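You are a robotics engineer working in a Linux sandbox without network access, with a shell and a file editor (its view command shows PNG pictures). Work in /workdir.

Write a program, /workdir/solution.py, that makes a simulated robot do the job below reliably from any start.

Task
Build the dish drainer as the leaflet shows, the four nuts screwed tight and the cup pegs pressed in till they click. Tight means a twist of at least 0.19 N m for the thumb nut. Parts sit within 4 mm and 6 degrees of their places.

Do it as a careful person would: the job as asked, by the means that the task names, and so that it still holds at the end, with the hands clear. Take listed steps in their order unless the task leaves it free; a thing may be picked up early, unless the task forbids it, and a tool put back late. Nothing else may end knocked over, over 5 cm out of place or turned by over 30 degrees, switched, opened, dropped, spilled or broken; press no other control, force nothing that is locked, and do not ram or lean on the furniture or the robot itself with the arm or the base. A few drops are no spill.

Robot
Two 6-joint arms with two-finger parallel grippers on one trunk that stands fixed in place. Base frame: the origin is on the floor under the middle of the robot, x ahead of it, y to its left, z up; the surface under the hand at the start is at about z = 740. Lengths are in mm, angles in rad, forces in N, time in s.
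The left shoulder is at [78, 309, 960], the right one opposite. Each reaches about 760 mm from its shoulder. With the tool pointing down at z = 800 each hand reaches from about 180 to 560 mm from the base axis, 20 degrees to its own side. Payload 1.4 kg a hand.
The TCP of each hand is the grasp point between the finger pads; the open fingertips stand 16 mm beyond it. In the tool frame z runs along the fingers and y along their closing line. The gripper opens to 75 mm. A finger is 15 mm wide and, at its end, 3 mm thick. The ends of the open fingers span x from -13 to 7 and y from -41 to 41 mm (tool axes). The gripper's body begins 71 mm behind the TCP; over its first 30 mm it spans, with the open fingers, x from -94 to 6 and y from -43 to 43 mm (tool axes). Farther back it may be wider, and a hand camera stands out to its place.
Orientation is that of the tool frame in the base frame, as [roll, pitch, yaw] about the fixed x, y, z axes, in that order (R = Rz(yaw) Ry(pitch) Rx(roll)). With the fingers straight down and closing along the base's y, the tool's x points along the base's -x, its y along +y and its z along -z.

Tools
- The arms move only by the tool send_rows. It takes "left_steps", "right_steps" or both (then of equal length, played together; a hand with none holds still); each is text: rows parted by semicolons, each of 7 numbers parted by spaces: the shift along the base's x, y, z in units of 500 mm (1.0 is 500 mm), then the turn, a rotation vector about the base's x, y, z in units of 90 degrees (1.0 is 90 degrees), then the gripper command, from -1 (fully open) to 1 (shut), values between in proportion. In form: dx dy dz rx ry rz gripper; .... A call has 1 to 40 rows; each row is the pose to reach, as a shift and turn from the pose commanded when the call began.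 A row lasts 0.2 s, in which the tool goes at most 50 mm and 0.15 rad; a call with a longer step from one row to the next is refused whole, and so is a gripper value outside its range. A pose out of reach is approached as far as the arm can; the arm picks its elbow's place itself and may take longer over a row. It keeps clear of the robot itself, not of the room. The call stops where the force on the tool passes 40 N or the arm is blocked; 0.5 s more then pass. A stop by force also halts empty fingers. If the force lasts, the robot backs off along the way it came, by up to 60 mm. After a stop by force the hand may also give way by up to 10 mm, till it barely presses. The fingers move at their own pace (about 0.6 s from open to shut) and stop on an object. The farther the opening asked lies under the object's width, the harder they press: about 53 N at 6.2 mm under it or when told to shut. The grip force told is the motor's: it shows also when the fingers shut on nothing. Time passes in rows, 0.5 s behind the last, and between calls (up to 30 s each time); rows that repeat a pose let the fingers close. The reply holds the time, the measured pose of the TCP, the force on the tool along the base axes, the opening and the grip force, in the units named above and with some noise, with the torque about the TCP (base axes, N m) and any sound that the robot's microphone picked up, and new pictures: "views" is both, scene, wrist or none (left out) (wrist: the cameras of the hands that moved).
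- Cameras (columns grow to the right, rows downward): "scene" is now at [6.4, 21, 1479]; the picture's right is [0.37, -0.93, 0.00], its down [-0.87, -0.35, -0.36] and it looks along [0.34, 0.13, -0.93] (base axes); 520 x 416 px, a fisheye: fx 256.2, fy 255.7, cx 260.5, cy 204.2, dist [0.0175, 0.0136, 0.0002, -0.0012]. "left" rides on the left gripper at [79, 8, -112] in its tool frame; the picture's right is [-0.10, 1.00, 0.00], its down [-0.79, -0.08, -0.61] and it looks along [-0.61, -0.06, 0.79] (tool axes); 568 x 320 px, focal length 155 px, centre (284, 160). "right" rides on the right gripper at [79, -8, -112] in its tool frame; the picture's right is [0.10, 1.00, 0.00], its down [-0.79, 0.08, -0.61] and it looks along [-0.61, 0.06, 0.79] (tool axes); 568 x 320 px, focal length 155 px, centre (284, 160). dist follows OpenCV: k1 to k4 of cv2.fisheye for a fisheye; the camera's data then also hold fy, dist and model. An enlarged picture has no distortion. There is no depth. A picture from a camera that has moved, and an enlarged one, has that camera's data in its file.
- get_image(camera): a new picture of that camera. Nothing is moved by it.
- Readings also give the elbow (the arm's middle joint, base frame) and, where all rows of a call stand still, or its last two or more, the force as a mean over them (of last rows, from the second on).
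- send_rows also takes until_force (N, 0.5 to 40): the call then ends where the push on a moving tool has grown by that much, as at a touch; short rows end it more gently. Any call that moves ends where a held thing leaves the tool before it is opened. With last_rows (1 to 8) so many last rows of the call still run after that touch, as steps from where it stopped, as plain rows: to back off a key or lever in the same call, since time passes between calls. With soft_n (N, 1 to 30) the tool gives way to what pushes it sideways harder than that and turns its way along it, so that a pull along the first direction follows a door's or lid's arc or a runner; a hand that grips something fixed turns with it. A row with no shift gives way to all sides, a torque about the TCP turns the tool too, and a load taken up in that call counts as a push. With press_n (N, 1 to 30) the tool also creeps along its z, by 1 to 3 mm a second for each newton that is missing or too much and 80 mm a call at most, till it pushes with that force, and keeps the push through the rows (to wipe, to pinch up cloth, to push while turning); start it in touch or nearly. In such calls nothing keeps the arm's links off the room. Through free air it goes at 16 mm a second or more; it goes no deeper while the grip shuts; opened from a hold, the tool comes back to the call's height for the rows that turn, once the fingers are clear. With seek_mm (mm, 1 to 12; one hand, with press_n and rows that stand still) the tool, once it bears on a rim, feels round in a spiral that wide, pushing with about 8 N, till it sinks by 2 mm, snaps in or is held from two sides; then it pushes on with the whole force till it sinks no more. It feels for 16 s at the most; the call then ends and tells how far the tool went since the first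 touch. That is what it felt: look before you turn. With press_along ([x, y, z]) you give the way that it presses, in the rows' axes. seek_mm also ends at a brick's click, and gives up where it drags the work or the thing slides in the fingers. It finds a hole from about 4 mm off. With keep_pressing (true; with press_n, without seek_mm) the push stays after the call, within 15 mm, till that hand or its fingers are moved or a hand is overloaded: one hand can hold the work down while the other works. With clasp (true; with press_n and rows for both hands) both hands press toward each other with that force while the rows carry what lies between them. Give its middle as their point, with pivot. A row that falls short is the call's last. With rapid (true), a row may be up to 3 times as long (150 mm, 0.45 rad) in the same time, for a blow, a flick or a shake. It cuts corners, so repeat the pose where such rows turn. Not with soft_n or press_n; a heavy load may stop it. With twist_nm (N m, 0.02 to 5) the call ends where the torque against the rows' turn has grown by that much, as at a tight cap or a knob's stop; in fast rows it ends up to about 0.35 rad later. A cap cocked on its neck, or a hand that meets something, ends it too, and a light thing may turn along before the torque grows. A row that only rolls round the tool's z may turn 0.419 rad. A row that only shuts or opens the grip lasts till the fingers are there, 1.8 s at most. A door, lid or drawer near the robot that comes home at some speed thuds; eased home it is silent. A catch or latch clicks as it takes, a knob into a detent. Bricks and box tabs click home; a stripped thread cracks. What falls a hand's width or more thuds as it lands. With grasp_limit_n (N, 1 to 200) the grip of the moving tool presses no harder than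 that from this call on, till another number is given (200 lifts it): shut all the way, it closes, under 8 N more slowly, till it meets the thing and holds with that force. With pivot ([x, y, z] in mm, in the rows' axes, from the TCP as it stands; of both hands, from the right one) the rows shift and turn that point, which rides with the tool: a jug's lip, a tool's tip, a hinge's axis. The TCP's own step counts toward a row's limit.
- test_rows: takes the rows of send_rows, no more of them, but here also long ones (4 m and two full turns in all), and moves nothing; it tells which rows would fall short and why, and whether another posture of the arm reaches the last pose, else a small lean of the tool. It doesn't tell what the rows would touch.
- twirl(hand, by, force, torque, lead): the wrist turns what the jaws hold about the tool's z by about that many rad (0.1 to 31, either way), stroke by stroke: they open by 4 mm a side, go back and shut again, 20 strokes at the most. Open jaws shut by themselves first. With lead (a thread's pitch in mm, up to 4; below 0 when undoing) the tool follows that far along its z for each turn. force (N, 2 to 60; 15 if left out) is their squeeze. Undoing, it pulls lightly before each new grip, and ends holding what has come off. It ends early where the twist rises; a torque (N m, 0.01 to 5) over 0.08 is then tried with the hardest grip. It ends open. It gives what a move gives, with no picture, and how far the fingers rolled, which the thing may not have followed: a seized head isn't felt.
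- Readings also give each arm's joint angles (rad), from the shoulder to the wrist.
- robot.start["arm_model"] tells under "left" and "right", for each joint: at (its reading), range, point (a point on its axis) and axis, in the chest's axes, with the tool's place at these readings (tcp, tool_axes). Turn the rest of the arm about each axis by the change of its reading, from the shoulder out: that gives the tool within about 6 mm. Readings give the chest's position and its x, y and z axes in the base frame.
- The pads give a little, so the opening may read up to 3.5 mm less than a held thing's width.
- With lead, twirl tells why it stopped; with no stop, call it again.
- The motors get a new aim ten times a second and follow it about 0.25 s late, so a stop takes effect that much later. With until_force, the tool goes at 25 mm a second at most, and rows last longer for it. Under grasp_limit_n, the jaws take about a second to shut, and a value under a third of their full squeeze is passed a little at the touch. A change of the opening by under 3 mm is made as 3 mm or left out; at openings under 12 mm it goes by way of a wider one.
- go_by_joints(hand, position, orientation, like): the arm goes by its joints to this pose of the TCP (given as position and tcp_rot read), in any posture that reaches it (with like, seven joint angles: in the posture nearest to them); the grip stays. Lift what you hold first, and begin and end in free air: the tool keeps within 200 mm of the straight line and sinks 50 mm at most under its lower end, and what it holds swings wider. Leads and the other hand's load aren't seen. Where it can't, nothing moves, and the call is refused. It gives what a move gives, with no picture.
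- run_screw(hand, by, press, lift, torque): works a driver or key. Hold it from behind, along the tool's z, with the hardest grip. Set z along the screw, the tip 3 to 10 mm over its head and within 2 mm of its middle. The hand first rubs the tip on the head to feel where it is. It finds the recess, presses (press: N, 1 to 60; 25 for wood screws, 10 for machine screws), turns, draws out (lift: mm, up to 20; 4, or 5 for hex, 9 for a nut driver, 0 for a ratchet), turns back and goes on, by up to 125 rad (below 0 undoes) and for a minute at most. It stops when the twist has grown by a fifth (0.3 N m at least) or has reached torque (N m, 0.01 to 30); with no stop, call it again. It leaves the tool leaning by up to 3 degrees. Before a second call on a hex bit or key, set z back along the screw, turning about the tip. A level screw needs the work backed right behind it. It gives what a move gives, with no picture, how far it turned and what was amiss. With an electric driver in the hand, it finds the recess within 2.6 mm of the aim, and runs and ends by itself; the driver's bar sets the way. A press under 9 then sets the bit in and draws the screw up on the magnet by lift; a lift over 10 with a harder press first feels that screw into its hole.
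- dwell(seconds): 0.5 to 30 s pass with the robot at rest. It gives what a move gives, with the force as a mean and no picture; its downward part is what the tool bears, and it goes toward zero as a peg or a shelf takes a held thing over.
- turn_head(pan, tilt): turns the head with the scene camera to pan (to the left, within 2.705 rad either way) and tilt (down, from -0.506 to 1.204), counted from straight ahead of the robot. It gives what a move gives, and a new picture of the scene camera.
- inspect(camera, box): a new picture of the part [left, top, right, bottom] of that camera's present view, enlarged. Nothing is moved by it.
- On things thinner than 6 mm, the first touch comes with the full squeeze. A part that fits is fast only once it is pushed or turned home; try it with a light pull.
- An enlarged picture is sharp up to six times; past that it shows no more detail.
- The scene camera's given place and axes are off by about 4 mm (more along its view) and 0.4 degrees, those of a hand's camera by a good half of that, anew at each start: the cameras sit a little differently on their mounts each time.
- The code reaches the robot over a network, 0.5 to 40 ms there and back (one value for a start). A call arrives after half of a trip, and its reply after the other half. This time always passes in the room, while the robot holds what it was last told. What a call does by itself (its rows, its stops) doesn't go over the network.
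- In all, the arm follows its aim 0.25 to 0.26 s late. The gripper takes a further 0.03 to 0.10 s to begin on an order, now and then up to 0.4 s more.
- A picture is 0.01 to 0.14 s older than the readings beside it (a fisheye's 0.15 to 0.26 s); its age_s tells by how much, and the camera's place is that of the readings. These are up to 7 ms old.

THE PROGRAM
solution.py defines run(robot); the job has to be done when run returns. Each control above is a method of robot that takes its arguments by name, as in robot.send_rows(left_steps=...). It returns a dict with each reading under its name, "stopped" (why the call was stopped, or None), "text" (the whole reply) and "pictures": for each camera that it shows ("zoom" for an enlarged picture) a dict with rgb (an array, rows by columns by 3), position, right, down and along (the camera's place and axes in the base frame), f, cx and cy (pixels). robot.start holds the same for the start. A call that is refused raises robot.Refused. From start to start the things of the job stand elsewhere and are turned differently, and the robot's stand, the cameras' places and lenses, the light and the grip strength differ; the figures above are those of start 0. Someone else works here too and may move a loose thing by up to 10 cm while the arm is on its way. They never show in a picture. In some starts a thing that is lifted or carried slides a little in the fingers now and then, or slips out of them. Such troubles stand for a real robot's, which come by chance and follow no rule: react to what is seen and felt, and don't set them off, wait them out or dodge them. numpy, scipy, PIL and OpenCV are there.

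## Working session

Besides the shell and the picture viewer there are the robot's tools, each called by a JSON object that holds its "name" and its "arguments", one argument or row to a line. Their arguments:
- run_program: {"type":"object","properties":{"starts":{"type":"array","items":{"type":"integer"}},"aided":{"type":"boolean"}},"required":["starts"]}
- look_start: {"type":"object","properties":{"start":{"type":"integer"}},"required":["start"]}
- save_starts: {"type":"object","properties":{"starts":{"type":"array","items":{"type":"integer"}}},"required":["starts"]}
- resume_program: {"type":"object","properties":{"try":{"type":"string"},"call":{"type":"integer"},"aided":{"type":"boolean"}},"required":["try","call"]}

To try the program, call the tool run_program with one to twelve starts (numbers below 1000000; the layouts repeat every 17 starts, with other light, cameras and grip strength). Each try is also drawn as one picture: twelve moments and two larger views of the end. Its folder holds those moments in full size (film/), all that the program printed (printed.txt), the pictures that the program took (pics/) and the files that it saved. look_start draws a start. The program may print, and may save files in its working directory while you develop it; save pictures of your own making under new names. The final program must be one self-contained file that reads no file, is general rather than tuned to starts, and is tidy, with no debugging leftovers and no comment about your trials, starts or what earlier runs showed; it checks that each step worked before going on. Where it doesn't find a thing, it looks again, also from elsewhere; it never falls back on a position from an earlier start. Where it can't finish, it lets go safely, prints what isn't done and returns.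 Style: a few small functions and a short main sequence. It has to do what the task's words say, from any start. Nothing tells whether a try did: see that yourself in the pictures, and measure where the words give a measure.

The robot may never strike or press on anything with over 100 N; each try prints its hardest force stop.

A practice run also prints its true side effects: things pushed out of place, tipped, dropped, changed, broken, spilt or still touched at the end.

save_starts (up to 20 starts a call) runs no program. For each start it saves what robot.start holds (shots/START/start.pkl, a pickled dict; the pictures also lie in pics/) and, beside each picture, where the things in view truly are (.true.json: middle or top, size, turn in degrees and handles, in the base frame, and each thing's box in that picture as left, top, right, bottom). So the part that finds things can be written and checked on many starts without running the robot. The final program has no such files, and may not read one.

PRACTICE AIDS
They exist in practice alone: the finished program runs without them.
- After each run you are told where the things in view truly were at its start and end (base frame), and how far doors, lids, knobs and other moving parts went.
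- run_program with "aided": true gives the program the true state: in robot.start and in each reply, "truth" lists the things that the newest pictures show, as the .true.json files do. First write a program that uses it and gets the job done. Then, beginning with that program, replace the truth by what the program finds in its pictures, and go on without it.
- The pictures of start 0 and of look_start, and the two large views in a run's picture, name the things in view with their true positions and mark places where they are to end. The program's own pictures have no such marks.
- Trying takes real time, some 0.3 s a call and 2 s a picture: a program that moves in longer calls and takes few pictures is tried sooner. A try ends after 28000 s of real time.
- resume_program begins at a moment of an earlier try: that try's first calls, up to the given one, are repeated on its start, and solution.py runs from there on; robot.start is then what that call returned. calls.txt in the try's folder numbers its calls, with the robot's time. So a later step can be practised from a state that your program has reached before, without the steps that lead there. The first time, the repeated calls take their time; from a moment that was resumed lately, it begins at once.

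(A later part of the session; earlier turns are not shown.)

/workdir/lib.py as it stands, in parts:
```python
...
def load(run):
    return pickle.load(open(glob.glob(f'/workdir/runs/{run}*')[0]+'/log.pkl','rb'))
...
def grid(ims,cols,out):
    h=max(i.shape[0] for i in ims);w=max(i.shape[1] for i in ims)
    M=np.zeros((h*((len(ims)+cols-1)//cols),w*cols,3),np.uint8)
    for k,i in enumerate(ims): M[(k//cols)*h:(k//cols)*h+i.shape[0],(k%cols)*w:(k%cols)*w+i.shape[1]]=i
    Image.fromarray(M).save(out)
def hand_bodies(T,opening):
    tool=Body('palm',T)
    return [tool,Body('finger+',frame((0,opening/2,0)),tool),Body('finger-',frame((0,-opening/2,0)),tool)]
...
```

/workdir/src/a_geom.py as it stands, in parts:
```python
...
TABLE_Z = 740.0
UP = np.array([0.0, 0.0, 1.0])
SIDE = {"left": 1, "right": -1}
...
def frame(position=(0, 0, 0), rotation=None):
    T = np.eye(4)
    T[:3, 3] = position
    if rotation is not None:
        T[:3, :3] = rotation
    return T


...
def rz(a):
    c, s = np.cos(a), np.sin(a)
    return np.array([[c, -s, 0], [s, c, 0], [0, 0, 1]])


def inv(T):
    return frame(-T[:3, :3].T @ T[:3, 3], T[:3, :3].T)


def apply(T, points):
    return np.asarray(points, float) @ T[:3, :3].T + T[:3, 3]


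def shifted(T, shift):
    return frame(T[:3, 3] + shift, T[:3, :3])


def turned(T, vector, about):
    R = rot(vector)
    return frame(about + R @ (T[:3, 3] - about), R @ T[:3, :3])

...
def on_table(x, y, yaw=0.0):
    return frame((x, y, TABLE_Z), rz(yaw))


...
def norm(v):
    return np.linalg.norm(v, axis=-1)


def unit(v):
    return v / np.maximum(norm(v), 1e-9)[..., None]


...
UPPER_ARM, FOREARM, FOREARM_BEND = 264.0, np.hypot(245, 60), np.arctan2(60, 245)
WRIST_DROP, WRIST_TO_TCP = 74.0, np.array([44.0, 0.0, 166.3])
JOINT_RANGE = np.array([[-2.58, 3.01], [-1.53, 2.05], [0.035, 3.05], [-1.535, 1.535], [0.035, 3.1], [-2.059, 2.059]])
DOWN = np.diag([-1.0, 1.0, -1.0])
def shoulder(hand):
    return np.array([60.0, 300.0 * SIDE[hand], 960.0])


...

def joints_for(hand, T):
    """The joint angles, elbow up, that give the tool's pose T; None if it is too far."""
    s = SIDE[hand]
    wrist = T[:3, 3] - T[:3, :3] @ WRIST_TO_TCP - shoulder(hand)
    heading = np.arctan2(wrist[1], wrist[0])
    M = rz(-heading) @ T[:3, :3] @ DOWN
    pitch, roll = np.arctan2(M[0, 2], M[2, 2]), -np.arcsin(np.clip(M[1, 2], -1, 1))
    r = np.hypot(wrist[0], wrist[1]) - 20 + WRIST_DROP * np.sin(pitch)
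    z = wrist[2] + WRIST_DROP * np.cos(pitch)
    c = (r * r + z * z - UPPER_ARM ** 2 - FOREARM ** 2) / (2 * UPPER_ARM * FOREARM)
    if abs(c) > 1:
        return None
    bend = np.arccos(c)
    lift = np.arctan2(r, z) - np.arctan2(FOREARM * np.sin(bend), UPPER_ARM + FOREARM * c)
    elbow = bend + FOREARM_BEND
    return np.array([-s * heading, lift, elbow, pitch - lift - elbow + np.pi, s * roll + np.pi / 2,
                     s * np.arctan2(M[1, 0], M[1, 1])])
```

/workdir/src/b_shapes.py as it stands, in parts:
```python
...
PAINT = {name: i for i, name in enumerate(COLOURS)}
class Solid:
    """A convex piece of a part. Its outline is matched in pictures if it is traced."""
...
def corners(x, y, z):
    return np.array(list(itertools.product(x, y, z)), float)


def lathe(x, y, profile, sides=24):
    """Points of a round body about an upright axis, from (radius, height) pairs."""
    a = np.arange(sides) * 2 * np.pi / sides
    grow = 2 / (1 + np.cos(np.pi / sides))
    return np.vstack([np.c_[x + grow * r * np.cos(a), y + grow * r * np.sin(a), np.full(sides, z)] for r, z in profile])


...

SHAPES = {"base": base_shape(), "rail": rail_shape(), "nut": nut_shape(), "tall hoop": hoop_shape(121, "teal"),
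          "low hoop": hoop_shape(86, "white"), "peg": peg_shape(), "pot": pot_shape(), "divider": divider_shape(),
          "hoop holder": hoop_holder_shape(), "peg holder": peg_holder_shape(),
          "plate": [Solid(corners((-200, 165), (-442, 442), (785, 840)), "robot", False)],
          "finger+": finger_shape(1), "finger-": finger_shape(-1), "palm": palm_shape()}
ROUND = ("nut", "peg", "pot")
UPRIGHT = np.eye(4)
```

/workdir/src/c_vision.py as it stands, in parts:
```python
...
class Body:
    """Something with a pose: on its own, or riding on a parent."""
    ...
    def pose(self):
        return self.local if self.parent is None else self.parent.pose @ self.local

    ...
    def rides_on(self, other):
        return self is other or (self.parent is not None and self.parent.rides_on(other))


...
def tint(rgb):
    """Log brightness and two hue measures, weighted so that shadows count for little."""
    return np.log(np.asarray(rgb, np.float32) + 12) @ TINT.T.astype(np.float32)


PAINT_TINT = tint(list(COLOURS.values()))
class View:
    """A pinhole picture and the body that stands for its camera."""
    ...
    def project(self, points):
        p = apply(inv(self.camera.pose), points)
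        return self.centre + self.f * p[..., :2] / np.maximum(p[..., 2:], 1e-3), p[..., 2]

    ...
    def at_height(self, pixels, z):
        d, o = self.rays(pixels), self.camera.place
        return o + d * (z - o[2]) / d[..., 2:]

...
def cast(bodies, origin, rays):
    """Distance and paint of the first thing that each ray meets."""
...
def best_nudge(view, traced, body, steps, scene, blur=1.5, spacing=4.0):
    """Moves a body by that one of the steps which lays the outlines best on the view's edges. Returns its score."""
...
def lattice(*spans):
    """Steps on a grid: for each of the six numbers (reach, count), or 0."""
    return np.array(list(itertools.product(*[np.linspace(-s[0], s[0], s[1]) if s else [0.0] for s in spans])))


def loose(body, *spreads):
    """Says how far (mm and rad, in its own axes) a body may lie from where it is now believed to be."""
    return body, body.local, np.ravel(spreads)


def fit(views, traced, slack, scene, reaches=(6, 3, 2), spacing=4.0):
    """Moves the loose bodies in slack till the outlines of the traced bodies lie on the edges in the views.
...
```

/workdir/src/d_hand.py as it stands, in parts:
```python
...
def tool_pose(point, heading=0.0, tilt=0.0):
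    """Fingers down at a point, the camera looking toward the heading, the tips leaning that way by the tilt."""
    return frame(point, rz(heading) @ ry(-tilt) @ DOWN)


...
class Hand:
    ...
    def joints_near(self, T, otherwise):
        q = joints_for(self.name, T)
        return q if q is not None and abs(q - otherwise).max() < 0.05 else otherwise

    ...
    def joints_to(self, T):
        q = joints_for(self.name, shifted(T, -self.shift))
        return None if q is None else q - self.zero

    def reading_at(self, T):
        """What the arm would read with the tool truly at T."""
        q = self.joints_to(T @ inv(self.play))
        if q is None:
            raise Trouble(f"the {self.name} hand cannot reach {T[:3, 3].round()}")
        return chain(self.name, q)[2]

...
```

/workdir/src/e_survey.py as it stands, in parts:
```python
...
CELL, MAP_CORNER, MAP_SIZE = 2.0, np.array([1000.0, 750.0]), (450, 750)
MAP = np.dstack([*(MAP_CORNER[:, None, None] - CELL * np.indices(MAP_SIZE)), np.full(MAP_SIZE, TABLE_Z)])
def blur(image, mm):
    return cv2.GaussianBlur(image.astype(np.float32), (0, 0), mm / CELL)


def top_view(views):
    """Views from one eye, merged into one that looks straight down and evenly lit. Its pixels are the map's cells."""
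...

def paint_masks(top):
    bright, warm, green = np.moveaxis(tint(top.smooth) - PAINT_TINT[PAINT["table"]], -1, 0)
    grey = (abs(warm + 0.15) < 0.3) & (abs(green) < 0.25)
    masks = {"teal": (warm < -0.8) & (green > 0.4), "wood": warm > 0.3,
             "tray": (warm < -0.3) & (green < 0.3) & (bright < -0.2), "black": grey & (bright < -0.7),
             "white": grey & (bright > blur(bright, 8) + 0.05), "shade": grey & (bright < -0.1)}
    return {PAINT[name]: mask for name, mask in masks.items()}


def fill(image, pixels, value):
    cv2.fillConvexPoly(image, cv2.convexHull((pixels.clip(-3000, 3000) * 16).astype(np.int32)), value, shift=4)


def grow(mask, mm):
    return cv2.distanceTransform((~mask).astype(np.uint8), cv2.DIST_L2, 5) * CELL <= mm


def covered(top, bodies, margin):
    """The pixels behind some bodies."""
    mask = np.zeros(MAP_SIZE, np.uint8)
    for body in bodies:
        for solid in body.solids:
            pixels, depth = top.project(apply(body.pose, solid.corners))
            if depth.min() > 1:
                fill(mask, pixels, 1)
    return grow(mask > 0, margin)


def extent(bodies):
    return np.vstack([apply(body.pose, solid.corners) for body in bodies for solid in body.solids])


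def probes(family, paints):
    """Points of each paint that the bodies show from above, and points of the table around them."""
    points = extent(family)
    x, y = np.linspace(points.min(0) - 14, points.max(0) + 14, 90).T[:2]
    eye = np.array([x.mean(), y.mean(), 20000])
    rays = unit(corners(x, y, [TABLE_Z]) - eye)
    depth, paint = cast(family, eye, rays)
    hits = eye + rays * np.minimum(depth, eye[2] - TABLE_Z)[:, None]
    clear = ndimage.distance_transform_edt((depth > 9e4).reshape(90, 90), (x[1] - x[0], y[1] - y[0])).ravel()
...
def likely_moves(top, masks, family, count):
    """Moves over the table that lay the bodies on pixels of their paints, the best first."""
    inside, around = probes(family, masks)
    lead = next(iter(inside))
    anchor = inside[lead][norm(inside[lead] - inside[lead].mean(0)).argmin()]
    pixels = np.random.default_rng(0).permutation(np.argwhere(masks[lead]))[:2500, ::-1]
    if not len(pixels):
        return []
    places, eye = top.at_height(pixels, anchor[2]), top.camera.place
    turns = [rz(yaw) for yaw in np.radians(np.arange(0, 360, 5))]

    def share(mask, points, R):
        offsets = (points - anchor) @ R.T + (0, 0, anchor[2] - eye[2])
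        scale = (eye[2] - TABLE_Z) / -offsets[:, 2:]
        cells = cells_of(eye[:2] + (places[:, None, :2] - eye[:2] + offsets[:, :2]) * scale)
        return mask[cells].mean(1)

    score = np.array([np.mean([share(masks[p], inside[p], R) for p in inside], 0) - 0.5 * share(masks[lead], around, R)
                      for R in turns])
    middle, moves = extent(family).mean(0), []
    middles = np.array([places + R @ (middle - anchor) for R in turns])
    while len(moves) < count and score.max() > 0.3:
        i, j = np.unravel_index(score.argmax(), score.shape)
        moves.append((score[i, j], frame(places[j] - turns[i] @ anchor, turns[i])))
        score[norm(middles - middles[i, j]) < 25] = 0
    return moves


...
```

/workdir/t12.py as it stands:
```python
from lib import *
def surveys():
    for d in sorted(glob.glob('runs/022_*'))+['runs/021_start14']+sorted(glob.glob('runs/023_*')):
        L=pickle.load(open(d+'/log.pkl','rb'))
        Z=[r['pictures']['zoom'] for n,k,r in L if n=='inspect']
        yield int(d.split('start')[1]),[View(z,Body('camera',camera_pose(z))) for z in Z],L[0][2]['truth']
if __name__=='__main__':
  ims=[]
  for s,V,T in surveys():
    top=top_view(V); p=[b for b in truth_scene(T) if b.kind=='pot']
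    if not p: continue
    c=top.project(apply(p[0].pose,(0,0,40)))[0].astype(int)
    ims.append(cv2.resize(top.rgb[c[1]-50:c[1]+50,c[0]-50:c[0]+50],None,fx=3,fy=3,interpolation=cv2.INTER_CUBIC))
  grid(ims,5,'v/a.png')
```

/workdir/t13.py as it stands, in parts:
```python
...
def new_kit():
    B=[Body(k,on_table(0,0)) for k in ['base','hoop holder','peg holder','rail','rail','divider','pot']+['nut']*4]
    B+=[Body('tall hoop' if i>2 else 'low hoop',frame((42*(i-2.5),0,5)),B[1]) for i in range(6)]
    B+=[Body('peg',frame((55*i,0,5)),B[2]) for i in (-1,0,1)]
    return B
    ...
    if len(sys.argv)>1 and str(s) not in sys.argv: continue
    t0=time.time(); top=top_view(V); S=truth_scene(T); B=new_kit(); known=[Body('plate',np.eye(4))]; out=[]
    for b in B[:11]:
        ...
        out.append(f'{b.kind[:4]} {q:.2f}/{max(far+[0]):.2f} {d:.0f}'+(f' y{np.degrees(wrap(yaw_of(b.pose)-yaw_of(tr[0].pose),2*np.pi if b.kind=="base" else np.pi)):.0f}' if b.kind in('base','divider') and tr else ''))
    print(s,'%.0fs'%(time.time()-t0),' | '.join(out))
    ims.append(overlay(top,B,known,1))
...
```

View /workdir/v/a.png

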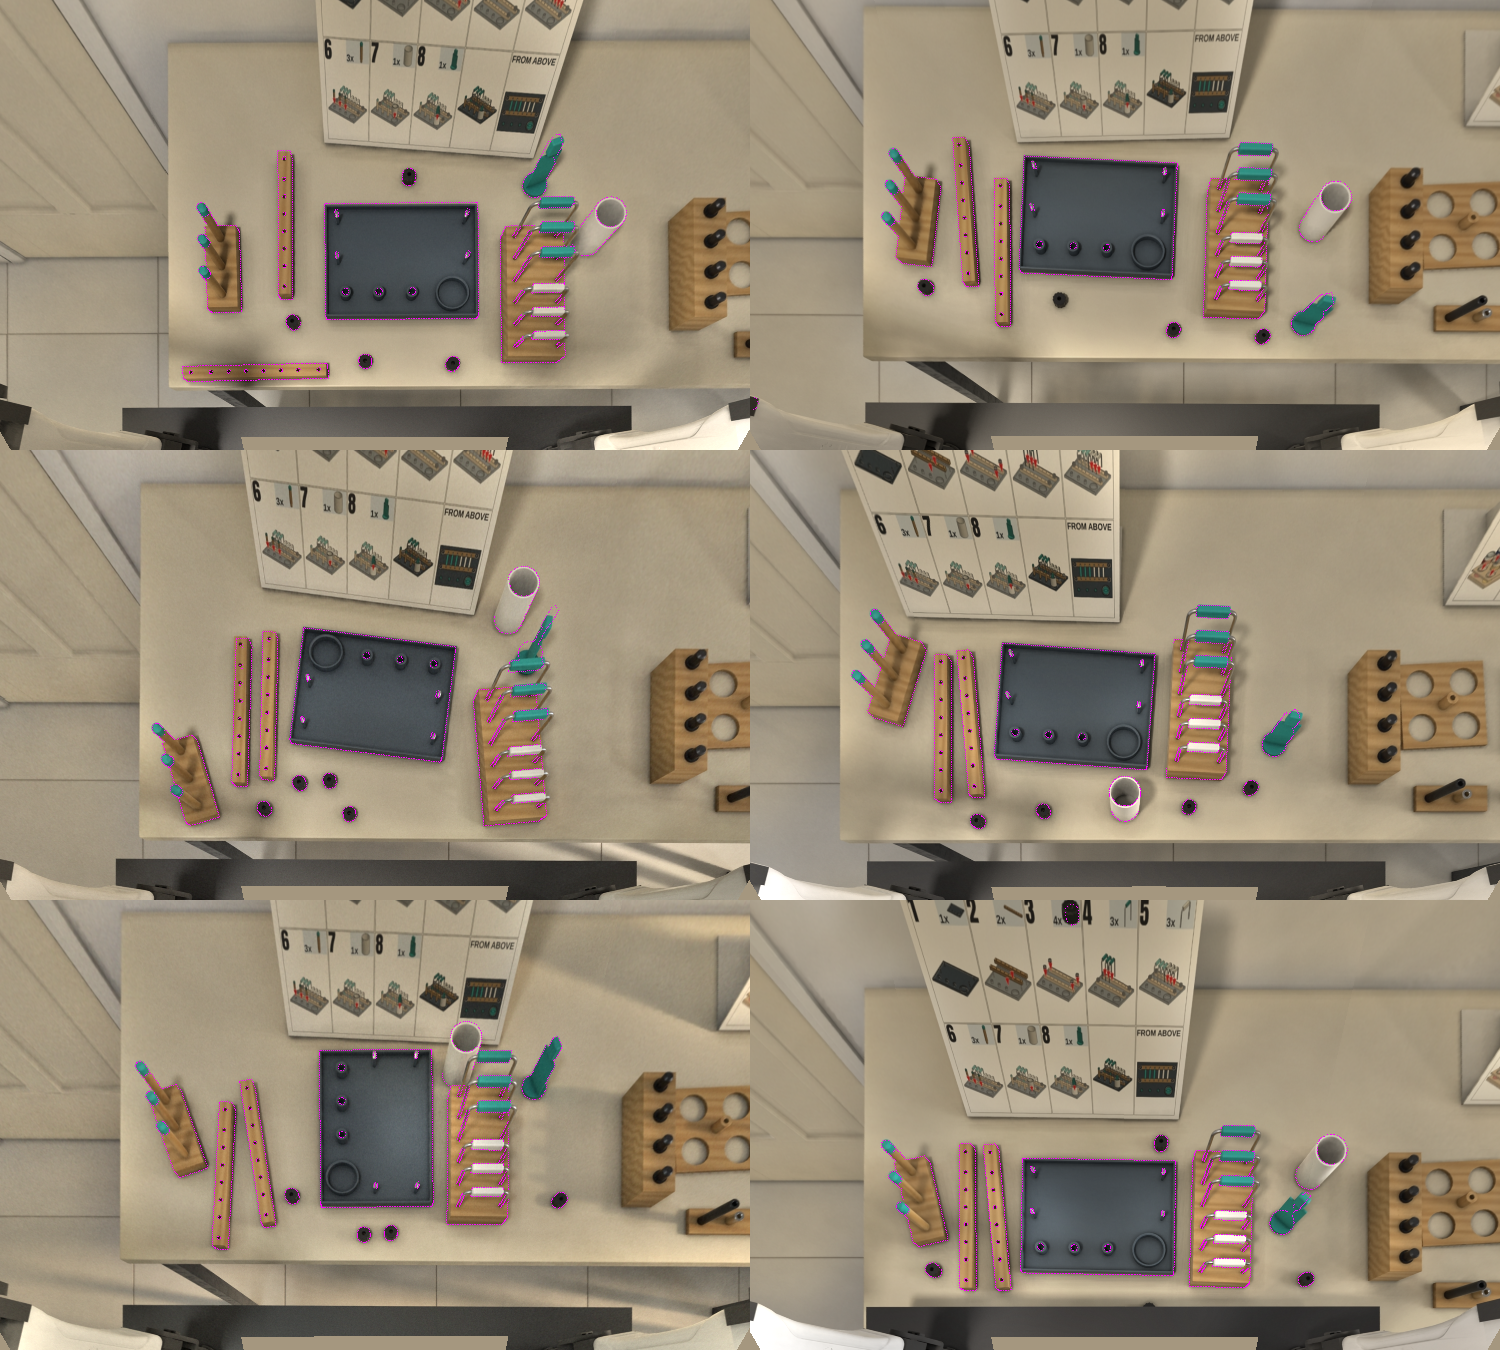

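```bash
cd /workdir && python - <<'E'
p='/workdir/src/e_survey.py'; s=open(p).read()
s=s[:s.index('def paint_masks')]+'''def paint_masks(top):
    bright, warm, green = np.moveaxis(tint(top.smooth) - PAINT_TINT[PAINT["table"]], -1, 0)
    grey, relief = (abs(warm + 0.15) < 0.3) & (abs(green) < 0.25), bright - blur(bright, 8)
    masks = {"teal": (warm < -0.8) & (green > 0.4), "wood": warm > 0.3,
             "tray": (warm < -0.3) & (green < 0.3) & (bright < -0.2), "black": grey & (bright < -0.7),
             "white": grey & (relief > 0.05), "shade": grey & (bright < -0.1), "pit": (bright < -0.7) & (relief < -0.05)}
    masks["table"] = ~(masks["teal"] | masks["wood"] | masks["tray"] | masks["black"])
    return {PAINT[name]: mask for name, mask in masks.items()}


def cells_of(points):
    cells = np.clip((MAP_CORNER - points[..., :2]) / CELL + 0.5, 0, np.array(MAP_SIZE) - 1).astype(int)
    return cells[..., 0], cells[..., 1]


def fill(image, pixels, value):
    cv2.fillConvexPoly(image, cv2.convexHull((pixels.clip(-3000, 3000) * 16).astype(np.int32)), value, shift=4)


def distance_to(mask):
    return cv2.distanceTransform((~mask).astype(np.uint8), cv2.DIST_L2, 5) * CELL


def covered(top, bodies):
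    """The pixels behind some bodies."""
    mask = np.zeros(MAP_SIZE, np.uint8)
    for body in bodies:
        for solid in body.solids:
            pixels, depth = top.project(apply(body.pose, solid.corners))
            if depth.min() > 1:
                fill(mask, pixels, 1)
    return mask > 0


def extent(bodies):
    return np.vstack([apply(body.pose, solid.corners) for body in bodies for solid in body.solids])


def probes(family, paints):
    """Groups of points of one paint that the bodies show from above; last, points of the table around them."""
    points = extent(family)
    x, y = np.linspace(points.min(0) - 14, points.max(0) + 14, 90).T[:2]
    eye = np.array([x.mean(), y.mean(), 20000])
    rays = unit(corners(x, y, [TABLE_Z]) - eye)
    depth, paint = cast(family, eye, rays)
    hits = eye + rays * np.minimum(depth, eye[2] - TABLE_Z)[:, None]
    clear = ndimage.distance_transform_edt((depth > 9e4).reshape(90, 90), (x[1] - x[0], y[1] - y[0])).ravel()
    wanted = (clear == 0) | (abs(clear - 12) < 4)
    groups = [(p, hits[wanted & (paint == p) & ((hits[:, 2] > TABLE_Z + 60) == high)]) for p in paints for high in (True, False)]
    return [(p, np.random.default_rng(0).permutation(points)[:32]) for p, points in groups if len(points)]


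def paint_score(top, masks, groups, turn, shifts):
    """How well the probes lie on pixels of their paints, once turned and then shifted in each of some ways."""
    eye, shares = top.camera.place, []
    for paint, points in groups:
        points = points @ turn.T - eye
        cells = cells_of(eye[:2] + (shifts[:, None, :2] + points[:, :2]) * (TABLE_Z - eye[2]) / points[:, 2:])
        shares.append(masks[paint][cells].mean(1))
    return np.mean(shares[:-1], 0) * (0.4 + 0.6 * shares[-1])


def likely_moves(top, masks, groups, count):
    """The moves over the table that lay the probes best on their paints."""
    paint, points = groups[0]
    anchor, middle = points[norm(points - points.mean(0)).argmin()], groups[-1][1].mean(0)
    places = top.at_height(np.random.default_rng(0).permutation(np.argwhere(masks[paint] == 1))[:2000, ::-1], anchor[2])
    turns = [rz(yaw) for yaw in np.radians(np.arange(0, 360, 5))]
    score = np.array([paint_score(top, masks, groups, R, places - R @ anchor) for R in turns])
    middles, moves = np.array([places + R @ (middle - anchor) for R in turns]), []
    score[np.minimum(*[norm(middles - shoulder(hand)) for hand in SIDE]) > 850] = 0
    while len(moves) < count and score.max(initial=0) > 0.3:
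        i, j = np.unravel_index(score.argmax(), score.shape)
        moves.append(frame(places[j] - turns[i] @ anchor, turns[i]))
        score[norm(middles - middles[i, j]) < 20] = 0
    return moves


def sliding(body, mm, rad):
    """The slack of a body that lies on the table."""
    level = abs(body.pose[2, :3])
    return loose(body, mm * (1 - level), rad * level * (body.kind not in ROUND))


def find(top, body, family, known):
    """Looks for a body, with all that rides on it, where the known bodies leave room. Returns how well it fits."""
    hidden = distance_to(covered(top, known)) < 3
    masks = {paint: np.where(hidden, 0.6, mask) for paint, mask in paint_masks(top).items()}
    trials, scene = [(0.0, body.local)], known + family
    start = body.local = on_table(0, 0) @ UPRIGHT
    groups = probes(family, masks)
    for move in likely_moves(top, masks, groups, 6):
        for yaw in {"base": (0, 180), "divider": (0, 36, 72, 108, 144)}.get(body.kind, (0,)):
            body.local = move @ start @ frame(rotation=rz(np.radians(yaw)))
            turn = 0 if body.kind in ROUND else (0.06, 7)
            best_nudge(top, family, body, lattice((12, 9), (12, 9), 0, 0, 0, turn), scene, spacing=3)
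            share, _ = fit([top], family, [sliding(body, 8, 0.3)], scene, (3, 2, 2), 2)
            done = body.local @ inv(start)
            score = paint_score(top, masks, groups, done[:3, :3], done[None, :3, 3])[0]
            trials.append((score * np.mean(list(share.values())), body.local))
    quality, body.local = max(trials, key=lambda trial: trial[0])
    find.trials = trials  # DEV
    return quality
'''
open(p,'w').write(s)
p='/workdir/t13.py'; s=open(p).read()
s=s.replace("known=[Body('plate',np.eye(4))];","known=[Body('plate',np.eye(4))]+sum([hand_bodies(tool_pose(shoulder(n)+(50,SIDE[n]*220,70),1.35*SIDE[n]),75) for n in SIDE],[]);")
s=s.replace("    print(s,","    out.append(str(sorted(find.trials,key=lambda t:-t[0])[1][1][:2,3].round()))\n    print(s,")
open(p,'w').write(s)
E
python t13.py
```

```text
17 7s base 0.71/0.39 3 y0 | hoop 0.58/0.28 3 | peg  0.76/0.39 7 | rail 0.98/0.67 5 | rail 0.67/0.36 6 | divi 0.71/0.27 6 y-1 | pot 0.73/0.15 4 | nut 1.00/0.91 3 | nut 0.88/0.88 2 | nut 0.88/0.82 6 | nut 0.82/0.70 5 | [218. 746.]
19 7s base 0.70/0.33 7 y-1 | hoop 0.51/0.28 6 | peg  0.62/0.34 9 | rail 0.66/0.59 8 | rail 0.69/0.37 8 | divi 0.74/0.18 4 y1 | pot 0.81/0.19 5 | nut 0.97/0.91 6 | nut 0.91/0.74 5 | nut 0.74/0.72 7 | nut 0.72/0.62 9 | [195. 748.]
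20 7s base 0.77/0.37 6 y0 | hoop 0.52/0.28 6 | peg  0.64/0.32 7 | rail 0.98/0.84 6 | rail 0.73/0.36 6 | divi 0.84/0.30 6 y-0 | pot 0.68/0.22 7 | nut 0.88/0.84 6 | nut 0.84/0.76 6 | nut 0.88/0.76 7 | nut 0.76/0.58 7 | [255. 308.]
23 7s base 0.75/0.32 3 y-0 | hoop 0.47/0.27 6 | peg  0.62/0.34 4 | rail 0.70/0.62 2 | rail 0.61/0.38 3 | divi 0.69/0.24 8 y0 | pot 0.95/0.22 8 | nut 0.92/0.86 4 | nut 0.86/0.84 4 | nut 0.84/0.82 3 | nut 0.79/0.58 3 | [167. 736.]
24 7s base 0.81/0.41 5 y-0 | hoop 0.46/0.24 1 | peg  0.68/0.32 5 | rail 0.84/0.66 4 | rail 0.65/0.37 4 | divi 0.83/0.17 3 y1 | pot 0.79/0.17 3 | nut 0.94/0.94 6 | nut 0.94/0.91 4 | nut 0.91/0.91 4 | nut 0.88/0.45 5 | [ 167. -709.]
25 7s base 0.75/0.32 7 y-0 | hoop 0.51/0.30 7 | peg  0.68/0.36 6 | rail 0.82/0.62 8 | rail 0.62/0.35 7 | divi 0.90/0.00 9 y-5 | pot 0.94/0.23 8 | nut 1.00/0.94 8 | nut 0.91/0.91 9 | nut 0.91/0.89 9 | nut 0.89/0.40 9 | [717.  90.]
27 7s base 0.84/0.42 5 y-0 | hoop 0.48/0.28 6 | peg  0.72/0.34 4 | rail 0.75/0.67 5 | rail 0.67/0.35 4 | divi 0.77/0.14 7 y-1 | pot 0.88/0.21 7 | nut 0.94/0.94 5 | nut 0.91/0.91 6 | nut 0.94/0.88 5 | nut 0.88/0.49 6 | [256. 319.]
32 7s base 0.87/0.36 7 y-0 | hoop 0.47/0.28 4 | peg  0.70/0.30 8 | rail 0.93/0.65 7 | rail 0.66/0.39 6 | divi 0.74/0.13 6 y-0 | pot 0.67/0.18 6 | nut 0.91/0.88 3 | nut 0.88/0.83 4 | nut 0.82/0.79 6 | nut 0.83/0.59 4 | [257. 349.]
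14 7s base 0.76/0.41 3 y0 | hoop 0.51/0.27 3 | peg  0.73/0.33 3 | rail 0.66/0.62 1 | rail 0.62/0.37 3 | divi 0.78/0.19 5 y-1 | pot 0.86/0.11 5 | nut 1.00/0.94 3 | nut 0.88/0.82 1 | nut 0.82/0.81 1 | nut 0.81/0.66 1 | [ 165. -739.]
18 7s base 0.75/0.36 8 y-0 | hoop 0.50/0.25 10 | peg  0.78/0.36 8 | rail 0.65/0.64 9 | rail 0.63/0.33 8 | divi 0.77/0.21 12 y1 | pot 0.19/0.18 228 | nut 0.97/0.94 9 | nut 0.94/0.88 10 | nut 0.91/0.88 9 | nut 0.88/0.59 11 | [ 153. -733.]
21 7s base 0.71/0.35 11 y-0 | hoop 0.48/0.28 9 | peg  0.81/0.36 10 | rail 0.83/0.71 9 | rail 0.66/0.36 9 | divi 0.82/0.17 8 y-0 | pot 0.88/0.20 10 | nut 0.94/0.94 9 | nut 0.94/0.90 9 | nut 0.90/0.73 9 | nut 0.73/0.55 9 | [ 195. -724.]
22 7s base 0.59/0.31 7 y-0 | hoop 0.46/0.27 6 | peg  0.71/0.35 11 | rail 0.90/0.78 9 | rail 0.78/0.25 11 | divi 0.90/0.19 5 y1 | pot 0.77/0.14 5 | nut 0.88/0.87 9 | nut 0.87/0.86 7 | nut 0.97/0.80 8 | nut 0.80/0.53 8 | [226. 318.]
26 7s base 0.77/0.36 4 y-0 | hoop 0.46/0.24 4 | peg  0.70/0.35 5 | rail 0.91/0.72 5 | rail 0.74/0.47 4 | divi 0.84/0.15 4 y-2 | pot 0.86/0.28 4 | nut 0.97/0.91 5 | nut 0.91/0.88 5 | nut 0.87/0.34 5 | nut 0.34/0.34 499 | [831. 312.]
28 6s base 0.75/0.33 5 y0 | hoop 0.49/0.26 7 | peg  0.78/0.36 5 | rail 0.97/0.64 5 | rail 0.64/0.46 4 | divi 0.94/0.15 7 y3 | pot 0.68/0.16 6 | nut 0.97/0.91 6 | nut 0.91/0.88 9 | nut 0.91/0.79 7 | nut 0.83/0.64 5 | [206. 261.]
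29 7s base 0.86/0.42 10 y0 | hoop 0.45/0.22 10 | peg  0.74/0.31 8 | rail 0.66/0.61 9 | rail 0.69/0.39 8 | divi 0.85/0.23 11 y0 | pot 0.85/0.12 12 | nut 0.94/0.94 9 | nut 1.00/0.88 10 | nut 0.91/0.88 10 | nut 0.91/0.57 10 | [ 198. -733.]
30 7s base 0.73/0.32 6 y-0 | hoop 0.46/0.26 6 | peg  0.65/0.32 6 | rail 0.78/0.77 6 | rail 0.77/0.41 5 | divi 0.84/0.25 6 y-4 | pot 0.84/0.16 10 | nut 0.97/0.94 6 | nut 0.97/0.94 6 | nut 0.94/0.90 5 | nut 0.88/0.49 6 | [ 173. -501.]
33 7s base 0.86/0.41 1 y1 | hoop 0.54/0.25 1 | peg  0.75/0.36 4 | rail 0.68/0.63 4 | rail 0.63/0.35 2 | divi 0.83/0.22 1 y-1 | pot 0.81/0.34 0 | nut 0.94/0.93 1 | nut 0.92/0.91 1 | nut 0.93/0.91 0 | nut 0.91/0.55 1 | [ 185. -737.]
```

```bash
cd /workdir && sed -i 's/masks\["table"\] = ~(.*/masks["table"] = (abs(warm) < 0.14) \& (abs(green) < 0.15) \& (bright > -0.7)/' src/e_survey.py && cat > t14.py <<'E'
from t12 import *
ims=[]
for s,V,T in surveys():
    if s not in (18,28,32,22): continue
    top=top_view(V); m=paint_masks(top); print(s,{k:int(m[v].sum()) for k,v in PAINT.items() if v in m})
    ims.append(np.dstack([m[PAINT['white']],m[PAINT['table']]*.5,m[PAINT['shade']]]).__mul__(255).astype(np.uint8))
grid(ims,2,'v/a.png')
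E
python t14.py
```

```text
32 {'table': 257833, 'tray': 18532, 'wood': 25856, 'pit': 12950, 'teal': 2419, 'white': 38856, 'black': 17935, 'shade': 67348}
18 {'table': 258040, 'tray': 17978, 'wood': 20731, 'pit': 11806, 'teal': 2193, 'white': 36573, 'black': 13548, 'shade': 57149}
22 {'table': 249547, 'tray': 17617, 'wood': 26586, 'pit': 13017, 'teal': 2215, 'white': 37794, 'black': 13867, 'shade': 65816}
28 {'table': 263226, 'tray': 17787, 'wood': 23005, 'pit': 12307, 'teal': 2026, 'white': 35909, 'black': 12682, 'shade': 55931}
```

View /workdir/v/a.png

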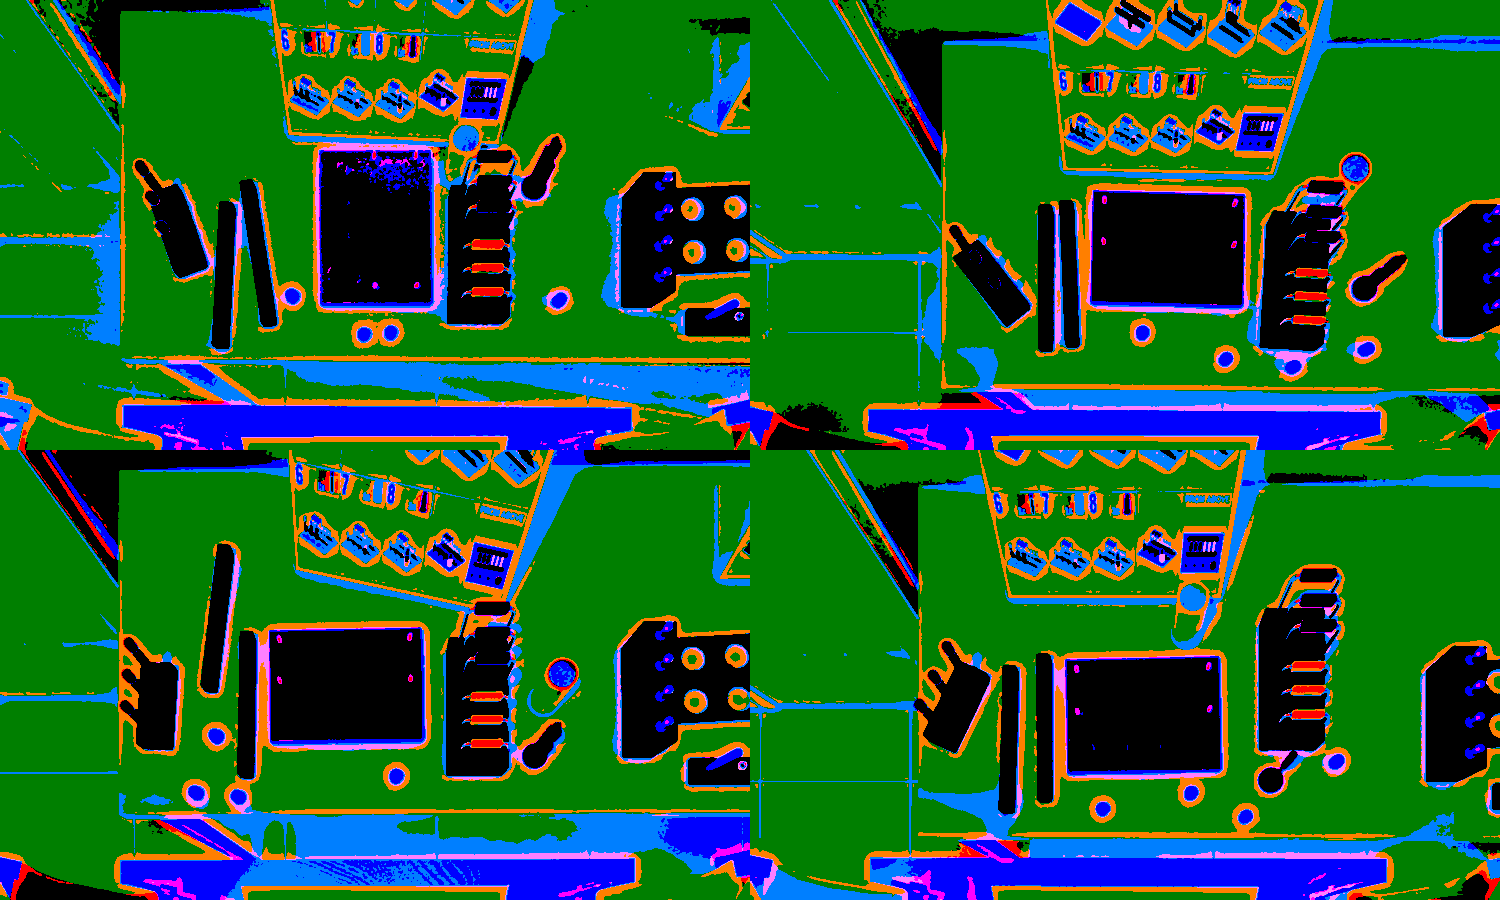

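```bash
cd /workdir && python - <<'E'
p='/workdir/src/e_survey.py'; s=open(p).read()
a=s.index('    grey, relief'); b=s.index('    return {PAINT[name]')
s=s[:a]+'''    grey = (abs(warm + 0.15) < 0.3) & (abs(green) < 0.25)
    ridge, dent = [cv2.morphologyEx(bright, kind, np.ones((9, 9), np.uint8)) for kind in (cv2.MORPH_TOPHAT, cv2.MORPH_BLACKHAT)]
    masks = {"teal": (warm < -0.8) & (green > 0.4), "wood": warm > 0.3,
             "tray": (warm < -0.3) & (green < 0.3) & (bright < -0.2), "black": grey & (bright < -0.7),
             "white": grey & (ridge > 0.1) & (bright > -0.1), "shade": grey & (bright < -0.1),
             "pit": (bright < -0.7) & (dent > 0.15), "table": (abs(warm) < 0.2) & (abs(green) < 0.2) & (bright > -0.7)}
'''+s[b:]
s=s.replace("tint(top.smooth)","tint(top.rgb)")
s=s.replace("score[np.minimum(*[norm(middles - shoulder(hand)) for hand in SIDE]) > 850] = 0","score[(np.minimum(*[norm(middles - shoulder(hand)) for hand in SIDE]) > 850) | (abs(middles[..., 1]) > 660)] = 0")
s=s.replace("[:2000, ::-1]","[:2500, ::-1]")
open(p,'w').write(s)
E
sed -i 's/(-442, 442)/(-450, 450)/' src/b_shapes.py; python t14.py; python t13.py | sed 's/| rail.*| divi/divi/'
```

```text
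32 {'table': 266585, 'tray': 18940, 'wood': 26004, 'pit': 8773, 'teal': 2522, 'white': 6854, 'black': 18920, 'shade': 67338}
18 {'table': 274692, 'tray': 18130, 'wood': 20908, 'pit': 8485, 'teal': 2297, 'white': 7504, 'black': 14149, 'shade': 56745}
22 {'table': 268376, 'tray': 17723, 'wood': 26846, 'pit': 10455, 'teal': 2343, 'white': 6811, 'black': 14606, 'shade': 65389}
28 {'table': 275086, 'tray': 17934, 'wood': 23206, 'pit': 9369, 'teal': 2152, 'white': 6369, 'black': 13334, 'shade': 54884}
17 8s base 0.72/0.37 3 y0 | hoop 0.57/0.27 3 | peg  0.74/0.38 7 divi 0.71/0.17 6 y0 | pot 0.67/0.09 4 | nut 0.94/0.94 3 | nut 0.94/0.88 2 | nut 0.88/0.87 6 | nut 0.87/0.52 4 | [204. 262.]
19 8s base 0.72/0.31 7 y-1 | hoop 0.48/0.26 6 | peg  0.64/0.34 9 divi 0.75/0.00 4 y-1 | pot 0.77/0.14 5 | nut 0.97/0.91 6 | nut 0.94/0.79 5 | nut 0.79/0.78 7 | nut 0.78/0.52 9 | [261. 359.]
20 8s base 0.80/0.38 6 y0 | hoop 0.50/0.27 6 | peg  0.66/0.32 7 divi 0.87/0.30 6 y-0 | pot 0.77/0.14 7 | nut 0.97/0.94 6 | nut 0.94/0.78 6 | nut 0.78/0.77 7 | nut 0.77/0.57 6 | [255. 310.]
23 8s base 0.74/0.30 3 y-0 | hoop 0.45/0.26 6 | peg  0.61/0.35 4 divi 0.75/0.20 8 y1 | pot 0.89/0.24 8 | nut 0.89/0.88 4 | nut 0.88/0.84 4 | nut 0.84/0.82 3 | nut 0.82/0.52 4 | [204. 299.]
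24 8s base 0.83/0.41 5 y-0 | hoop 0.42/0.24 1 | peg  0.71/0.31 5 divi 0.85/0.18 3 y2 | pot 0.67/0.13 2 | nut 0.97/0.94 4 | nut 0.94/0.91 6 | nut 0.91/0.91 5 | nut 0.88/0.44 4 | [ 665. -290.]
25 9s base 0.74/0.32 7 y-0 | hoop 0.52/0.29 7 | peg  0.70/0.37 6 divi 0.87/0.00 9 y-5 | pot 0.94/0.21 8 | nut 1.00/1.00 8 | nut 0.97/0.94 9 | nut 0.94/0.89 9 | nut 0.89/0.44 9 | [718.  91.]
27 8s base 0.86/0.40 6 y0 | hoop 0.48/0.26 6 | peg  0.72/0.34 4 divi 0.84/0.16 7 y-3 | pot 0.81/0.13 7 | nut 0.97/0.97 5 | nut 0.97/0.94 6 | nut 0.94/0.88 5 | nut 0.88/0.41 7 | [256. 320.]
32 8s base 0.93/0.36 7 y-0 | hoop 0.44/0.27 4 | peg  0.70/0.28 8 divi 0.77/0.15 6 y-0 | pot 0.68/0.07 6 | nut 0.88/0.88 3 | nut 0.88/0.84 4 | nut 0.84/0.83 6 | nut 0.80/0.55 4 | [258. 351.]
14 9s base 0.78/0.39 3 y0 | hoop 0.49/0.27 3 | peg  0.75/0.31 3 divi 0.81/0.15 5 y-1 | pot 0.81/0.08 5 | nut 1.00/0.94 3 | nut 0.97/0.84 1 | nut 0.84/0.82 1 | nut 0.82/0.51 1 | [303. 291.]
18 8s base 0.80/0.38 8 y-0 | hoop 0.48/0.25 10 | peg  0.80/0.37 8 divi 0.76/0.10 12 y1 | pot 0.57/0.08 12 | nut 1.00/1.00 10 | nut 1.00/0.91 9 | nut 0.88/0.88 8 | nut 0.91/0.51 11 | [202. 231.]
21 9s base 0.68/0.35 11 y-0 | hoop 0.47/0.28 9 | peg  0.80/0.38 10 divi 0.84/0.16 9 y-6 | pot 0.86/0.16 10 | nut 0.97/0.91 9 | nut 1.00/0.88 9 | nut 0.88/0.88 9 | nut 0.85/0.50 9 | [217. 340.]
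22 9s base 0.61/0.31 7 y-0 | hoop 0.47/0.27 6 | peg  0.71/0.35 11 divi 0.90/0.19 5 y1 | pot 0.74/0.08 5 | nut 1.00/0.93 9 | nut 0.93/0.91 7 | nut 0.91/0.86 8 | nut 0.86/0.55 8 | [224. 315.]
26 9s base 0.79/0.35 4 y-0 | hoop 0.48/0.22 4 | peg  0.68/0.33 5 divi 0.88/0.16 4 y-7 | pot 0.73/0.05 4 | nut 0.97/0.94 5 | nut 0.97/0.90 5 | nut 0.90/0.41 5 | nut 0.41/0.39 545 | [830. 312.]
28 8s base 0.72/0.33 5 y0 | hoop 0.49/0.27 7 | peg  0.78/0.37 5 divi 0.94/0.14 7 y3 | pot 0.62/0.14 6 | nut 0.97/0.95 7 | nut 0.95/0.94 9 | nut 0.91/0.81 7 | nut 0.81/0.60 5 | [205. 261.]
29 9s base 0.83/0.43 10 y0 | hoop 0.42/0.21 10 | peg  0.74/0.31 8 divi 0.82/0.22 11 y5 | pot 0.84/0.06 12 | nut 0.97/0.97 10 | nut 0.97/0.94 9 | nut 0.97/0.91 10 | nut 0.91/0.47 10 | [215. 260.]
30 9s base 0.72/0.31 6 y-0 | hoop 0.44/0.24 7 | peg  0.63/0.32 8 divi 0.83/0.00 6 y-3 | pot 0.86/0.04 10 | nut 0.97/0.94 6 | nut 0.94/0.94 6 | nut 0.94/0.94 6 | nut 0.97/0.47 5 | [660.  10.]
33 8s base 0.86/0.40 1 y1 | hoop 0.54/0.26 1 | peg  0.78/0.35 4 divi 0.84/0.00 1 y-2 | pot 0.65/0.11 0 | nut 0.97/0.95 1 | nut 0.95/0.94 1 | nut 0.93/0.91 0 | nut 0.94/0.32 1 | [858.  66.]
```

```bash
cd /workdir && python - <<'E'
p='/workdir/src/a_geom.py'; s=open(p).read()
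a=s.index('def joints_for')
s=s[:a]+'''def joints_for(hand, T):
    """The joint angles, elbow up, that give one or many poses of the tool; not numbers where it is too far."""
    s = SIDE[hand]
    x, y, z = np.moveaxis(T[..., :3, 3] - T[..., :3, :3] @ WRIST_TO_TCP - shoulder(hand), -1, 0)
    heading, M = np.arctan2(y, x), T[..., :3, :3] @ DOWN
    cos, sin = np.cos(heading)[..., None], np.sin(heading)[..., None]
    ahead, aside = cos * M[..., 0, :] + sin * M[..., 1, :], cos * M[..., 1, :] - sin * M[..., 0, :]
    pitch, roll = np.arctan2(ahead[..., 2], M[..., 2, 2]), -np.arcsin(np.clip(aside[..., 2], -1, 1))
    r, z = np.hypot(x, y) - 20 + WRIST_DROP * np.sin(pitch), z + WRIST_DROP * np.cos(pitch)
    c = (r * r + z * z - UPPER_ARM ** 2 - FOREARM ** 2) / (2 * UPPER_ARM * FOREARM)
    bend = np.arccos(np.where(abs(c) < 1, c, np.nan))
    lift = np.arctan2(r, z) - np.arctan2(FOREARM * np.sin(bend), UPPER_ARM + FOREARM * c)
    elbow = bend + FOREARM_BEND
    return np.stack([-s * heading, lift, elbow, pitch - lift - elbow + np.pi, s * roll + np.pi / 2,
                     s * np.arctan2(aside[..., 0], aside[..., 1])], -1)


def strain(q):
    """A cost for coming near a joint's limit or a straight elbow; infinite beyond them."""
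    room, bend = np.minimum(q - JOINT_RANGE[:, 0], JOINT_RANGE[:, 1] - q), q[..., 2] - FOREARM_BEND
    cost = 10 * (np.maximum(0.3 - room, 0) ** 2).sum(-1) + 5 * np.maximum(0.85 - bend, 0) ** 2
    return np.where((room.min(-1) > 0.08) & (bend > 0.3), cost, np.inf)


'''
s=s.replace('''def shifted(T, shift):
    return frame(T[:3, 3] + shift, T[:3, :3])
''','''def shifted(T, shift):
    return frame(shift) @ T


def raised(T, height):
    return shifted(T, (0, 0, height))
''')
open(p,'w').write(s)
p='/workdir/src/d_hand.py'; s=open(p).read()
s=s.replace("return q if q is not None and abs(q - otherwise)","return q if abs(q - otherwise)")
s=s.replace('''        q = joints_for(self.name, shifted(T, -self.shift))
        return None if q is None else q - self.zero
''','''        return joints_for(self.name, shifted(T, -self.shift)) - self.zero
''')
s=s.replace("        if q is None:\n            raise","        if np.isnan(q).any():\n            raise")
open(p,'w').write(s)
p='/workdir/src/b_shapes.py'; s=open(p).read()
s=s.replace('''          "plate": [Solid(corners((-200, 165), (-450, 450), (785, 840)), "robot", False)],
''','''          "trunk": trunk_shape(),
''')
s=s.replace('''SHAPES = {''','''def trunk_shape():
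    """The plate that carries the arms, and the arms' feet."""
    feet = [Solid(lathe(*shoulder(hand)[:2], [(50, 840), (50, 990)], 12), "robot", False) for hand in SIDE]
    return feet + [Solid(corners((-200, 165), (-450, 450), (785, 840)), "robot", False)]


SHAPES = {''')
open(p,'w').write(s)
E
sed -i "s/'plate'/'trunk'/" t13.py
cat >> src/e_survey.py <<'E'


def clutter_heights(top, known, front):
    """How high something unknown may stand on each cell, given what the known bodies leave unexplained."""
    masks, bright = paint_masks(top), tint(top.rgb)[..., 0]
    busy = (abs(bright - blur(bright, 4)) > 0.1) | masks[PAINT["wood"]] | masks[PAINT["teal"]]
    busy &= (distance_to(covered(top, known)) > 14) & (MAP[..., 0] > front)
    solid = distance_to(distance_to(busy) > 45) > 45
    solid = distance_to(distance_to(~solid) > 14) < 16
    heights, standing = np.full(MAP_SIZE, TABLE_Z, np.float32), solid.copy()
    for height in range(10, 290, 10):
        heights[standing] = TABLE_Z + height + 10
        standing &= solid[cells_of(top.at_height(top.project(MAP + height * UP)[0], TABLE_Z))]
    return heights


E
cat > t15.py <<'E'
from t13 import *
out={}; ims=[]
for s,V,T in surveys():
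    top=top_view(V); B=new_kit(); known=[Body('trunk',np.eye(4))]
    for b in B[:11]:
        fam=[c for c in B if c.rides_on(b)]
        q=find(top,b,fam,known); known+=fam
        if s==26 and q<.5 and b.kind=='nut': b.local=on_table(181,-50)
    H=clutter_heights(top,known,extent(B)[:,0].min())
    out[s%17]=([b.local for b in B],H,top.rgb,top.camera.pose,top.f,top.centre)
pickle.dump(out,open('v/surveys.pkl','wb'))
E
python t15.py; cat > t16.py <<'E'
from t13 import *
D=pickle.load(open('v/surveys.pkl','rb')); ims=[]
for l in sorted(D):
    P,H,rgb,C,f,c=D[l]
    top=View(dict(rgb=rgb,f=f,cx=c[0]+.5,cy=c[1]+.5),Body('camera',C)); B=new_kit()
    for b,T in zip(B,P): b.local=T
    H=clutter_heights(top,B+[Body('trunk',np.eye(4))],extent(B)[:,0].min()); D[l]=(P,H,rgb,C,f,c)
    im=rgb.copy(); m=H>740; im[m]=im[m]*.5+np.c_[(H[m]-740)/290*127,0*H[m],127-(H[m]-740)/290*127]; ims.append(im[::2,::2])
grid(ims,4,'v/a.png'); pickle.dump(D,open('v/surveys.pkl','wb'))
E
python t16.py
```

```text
(no output)
```

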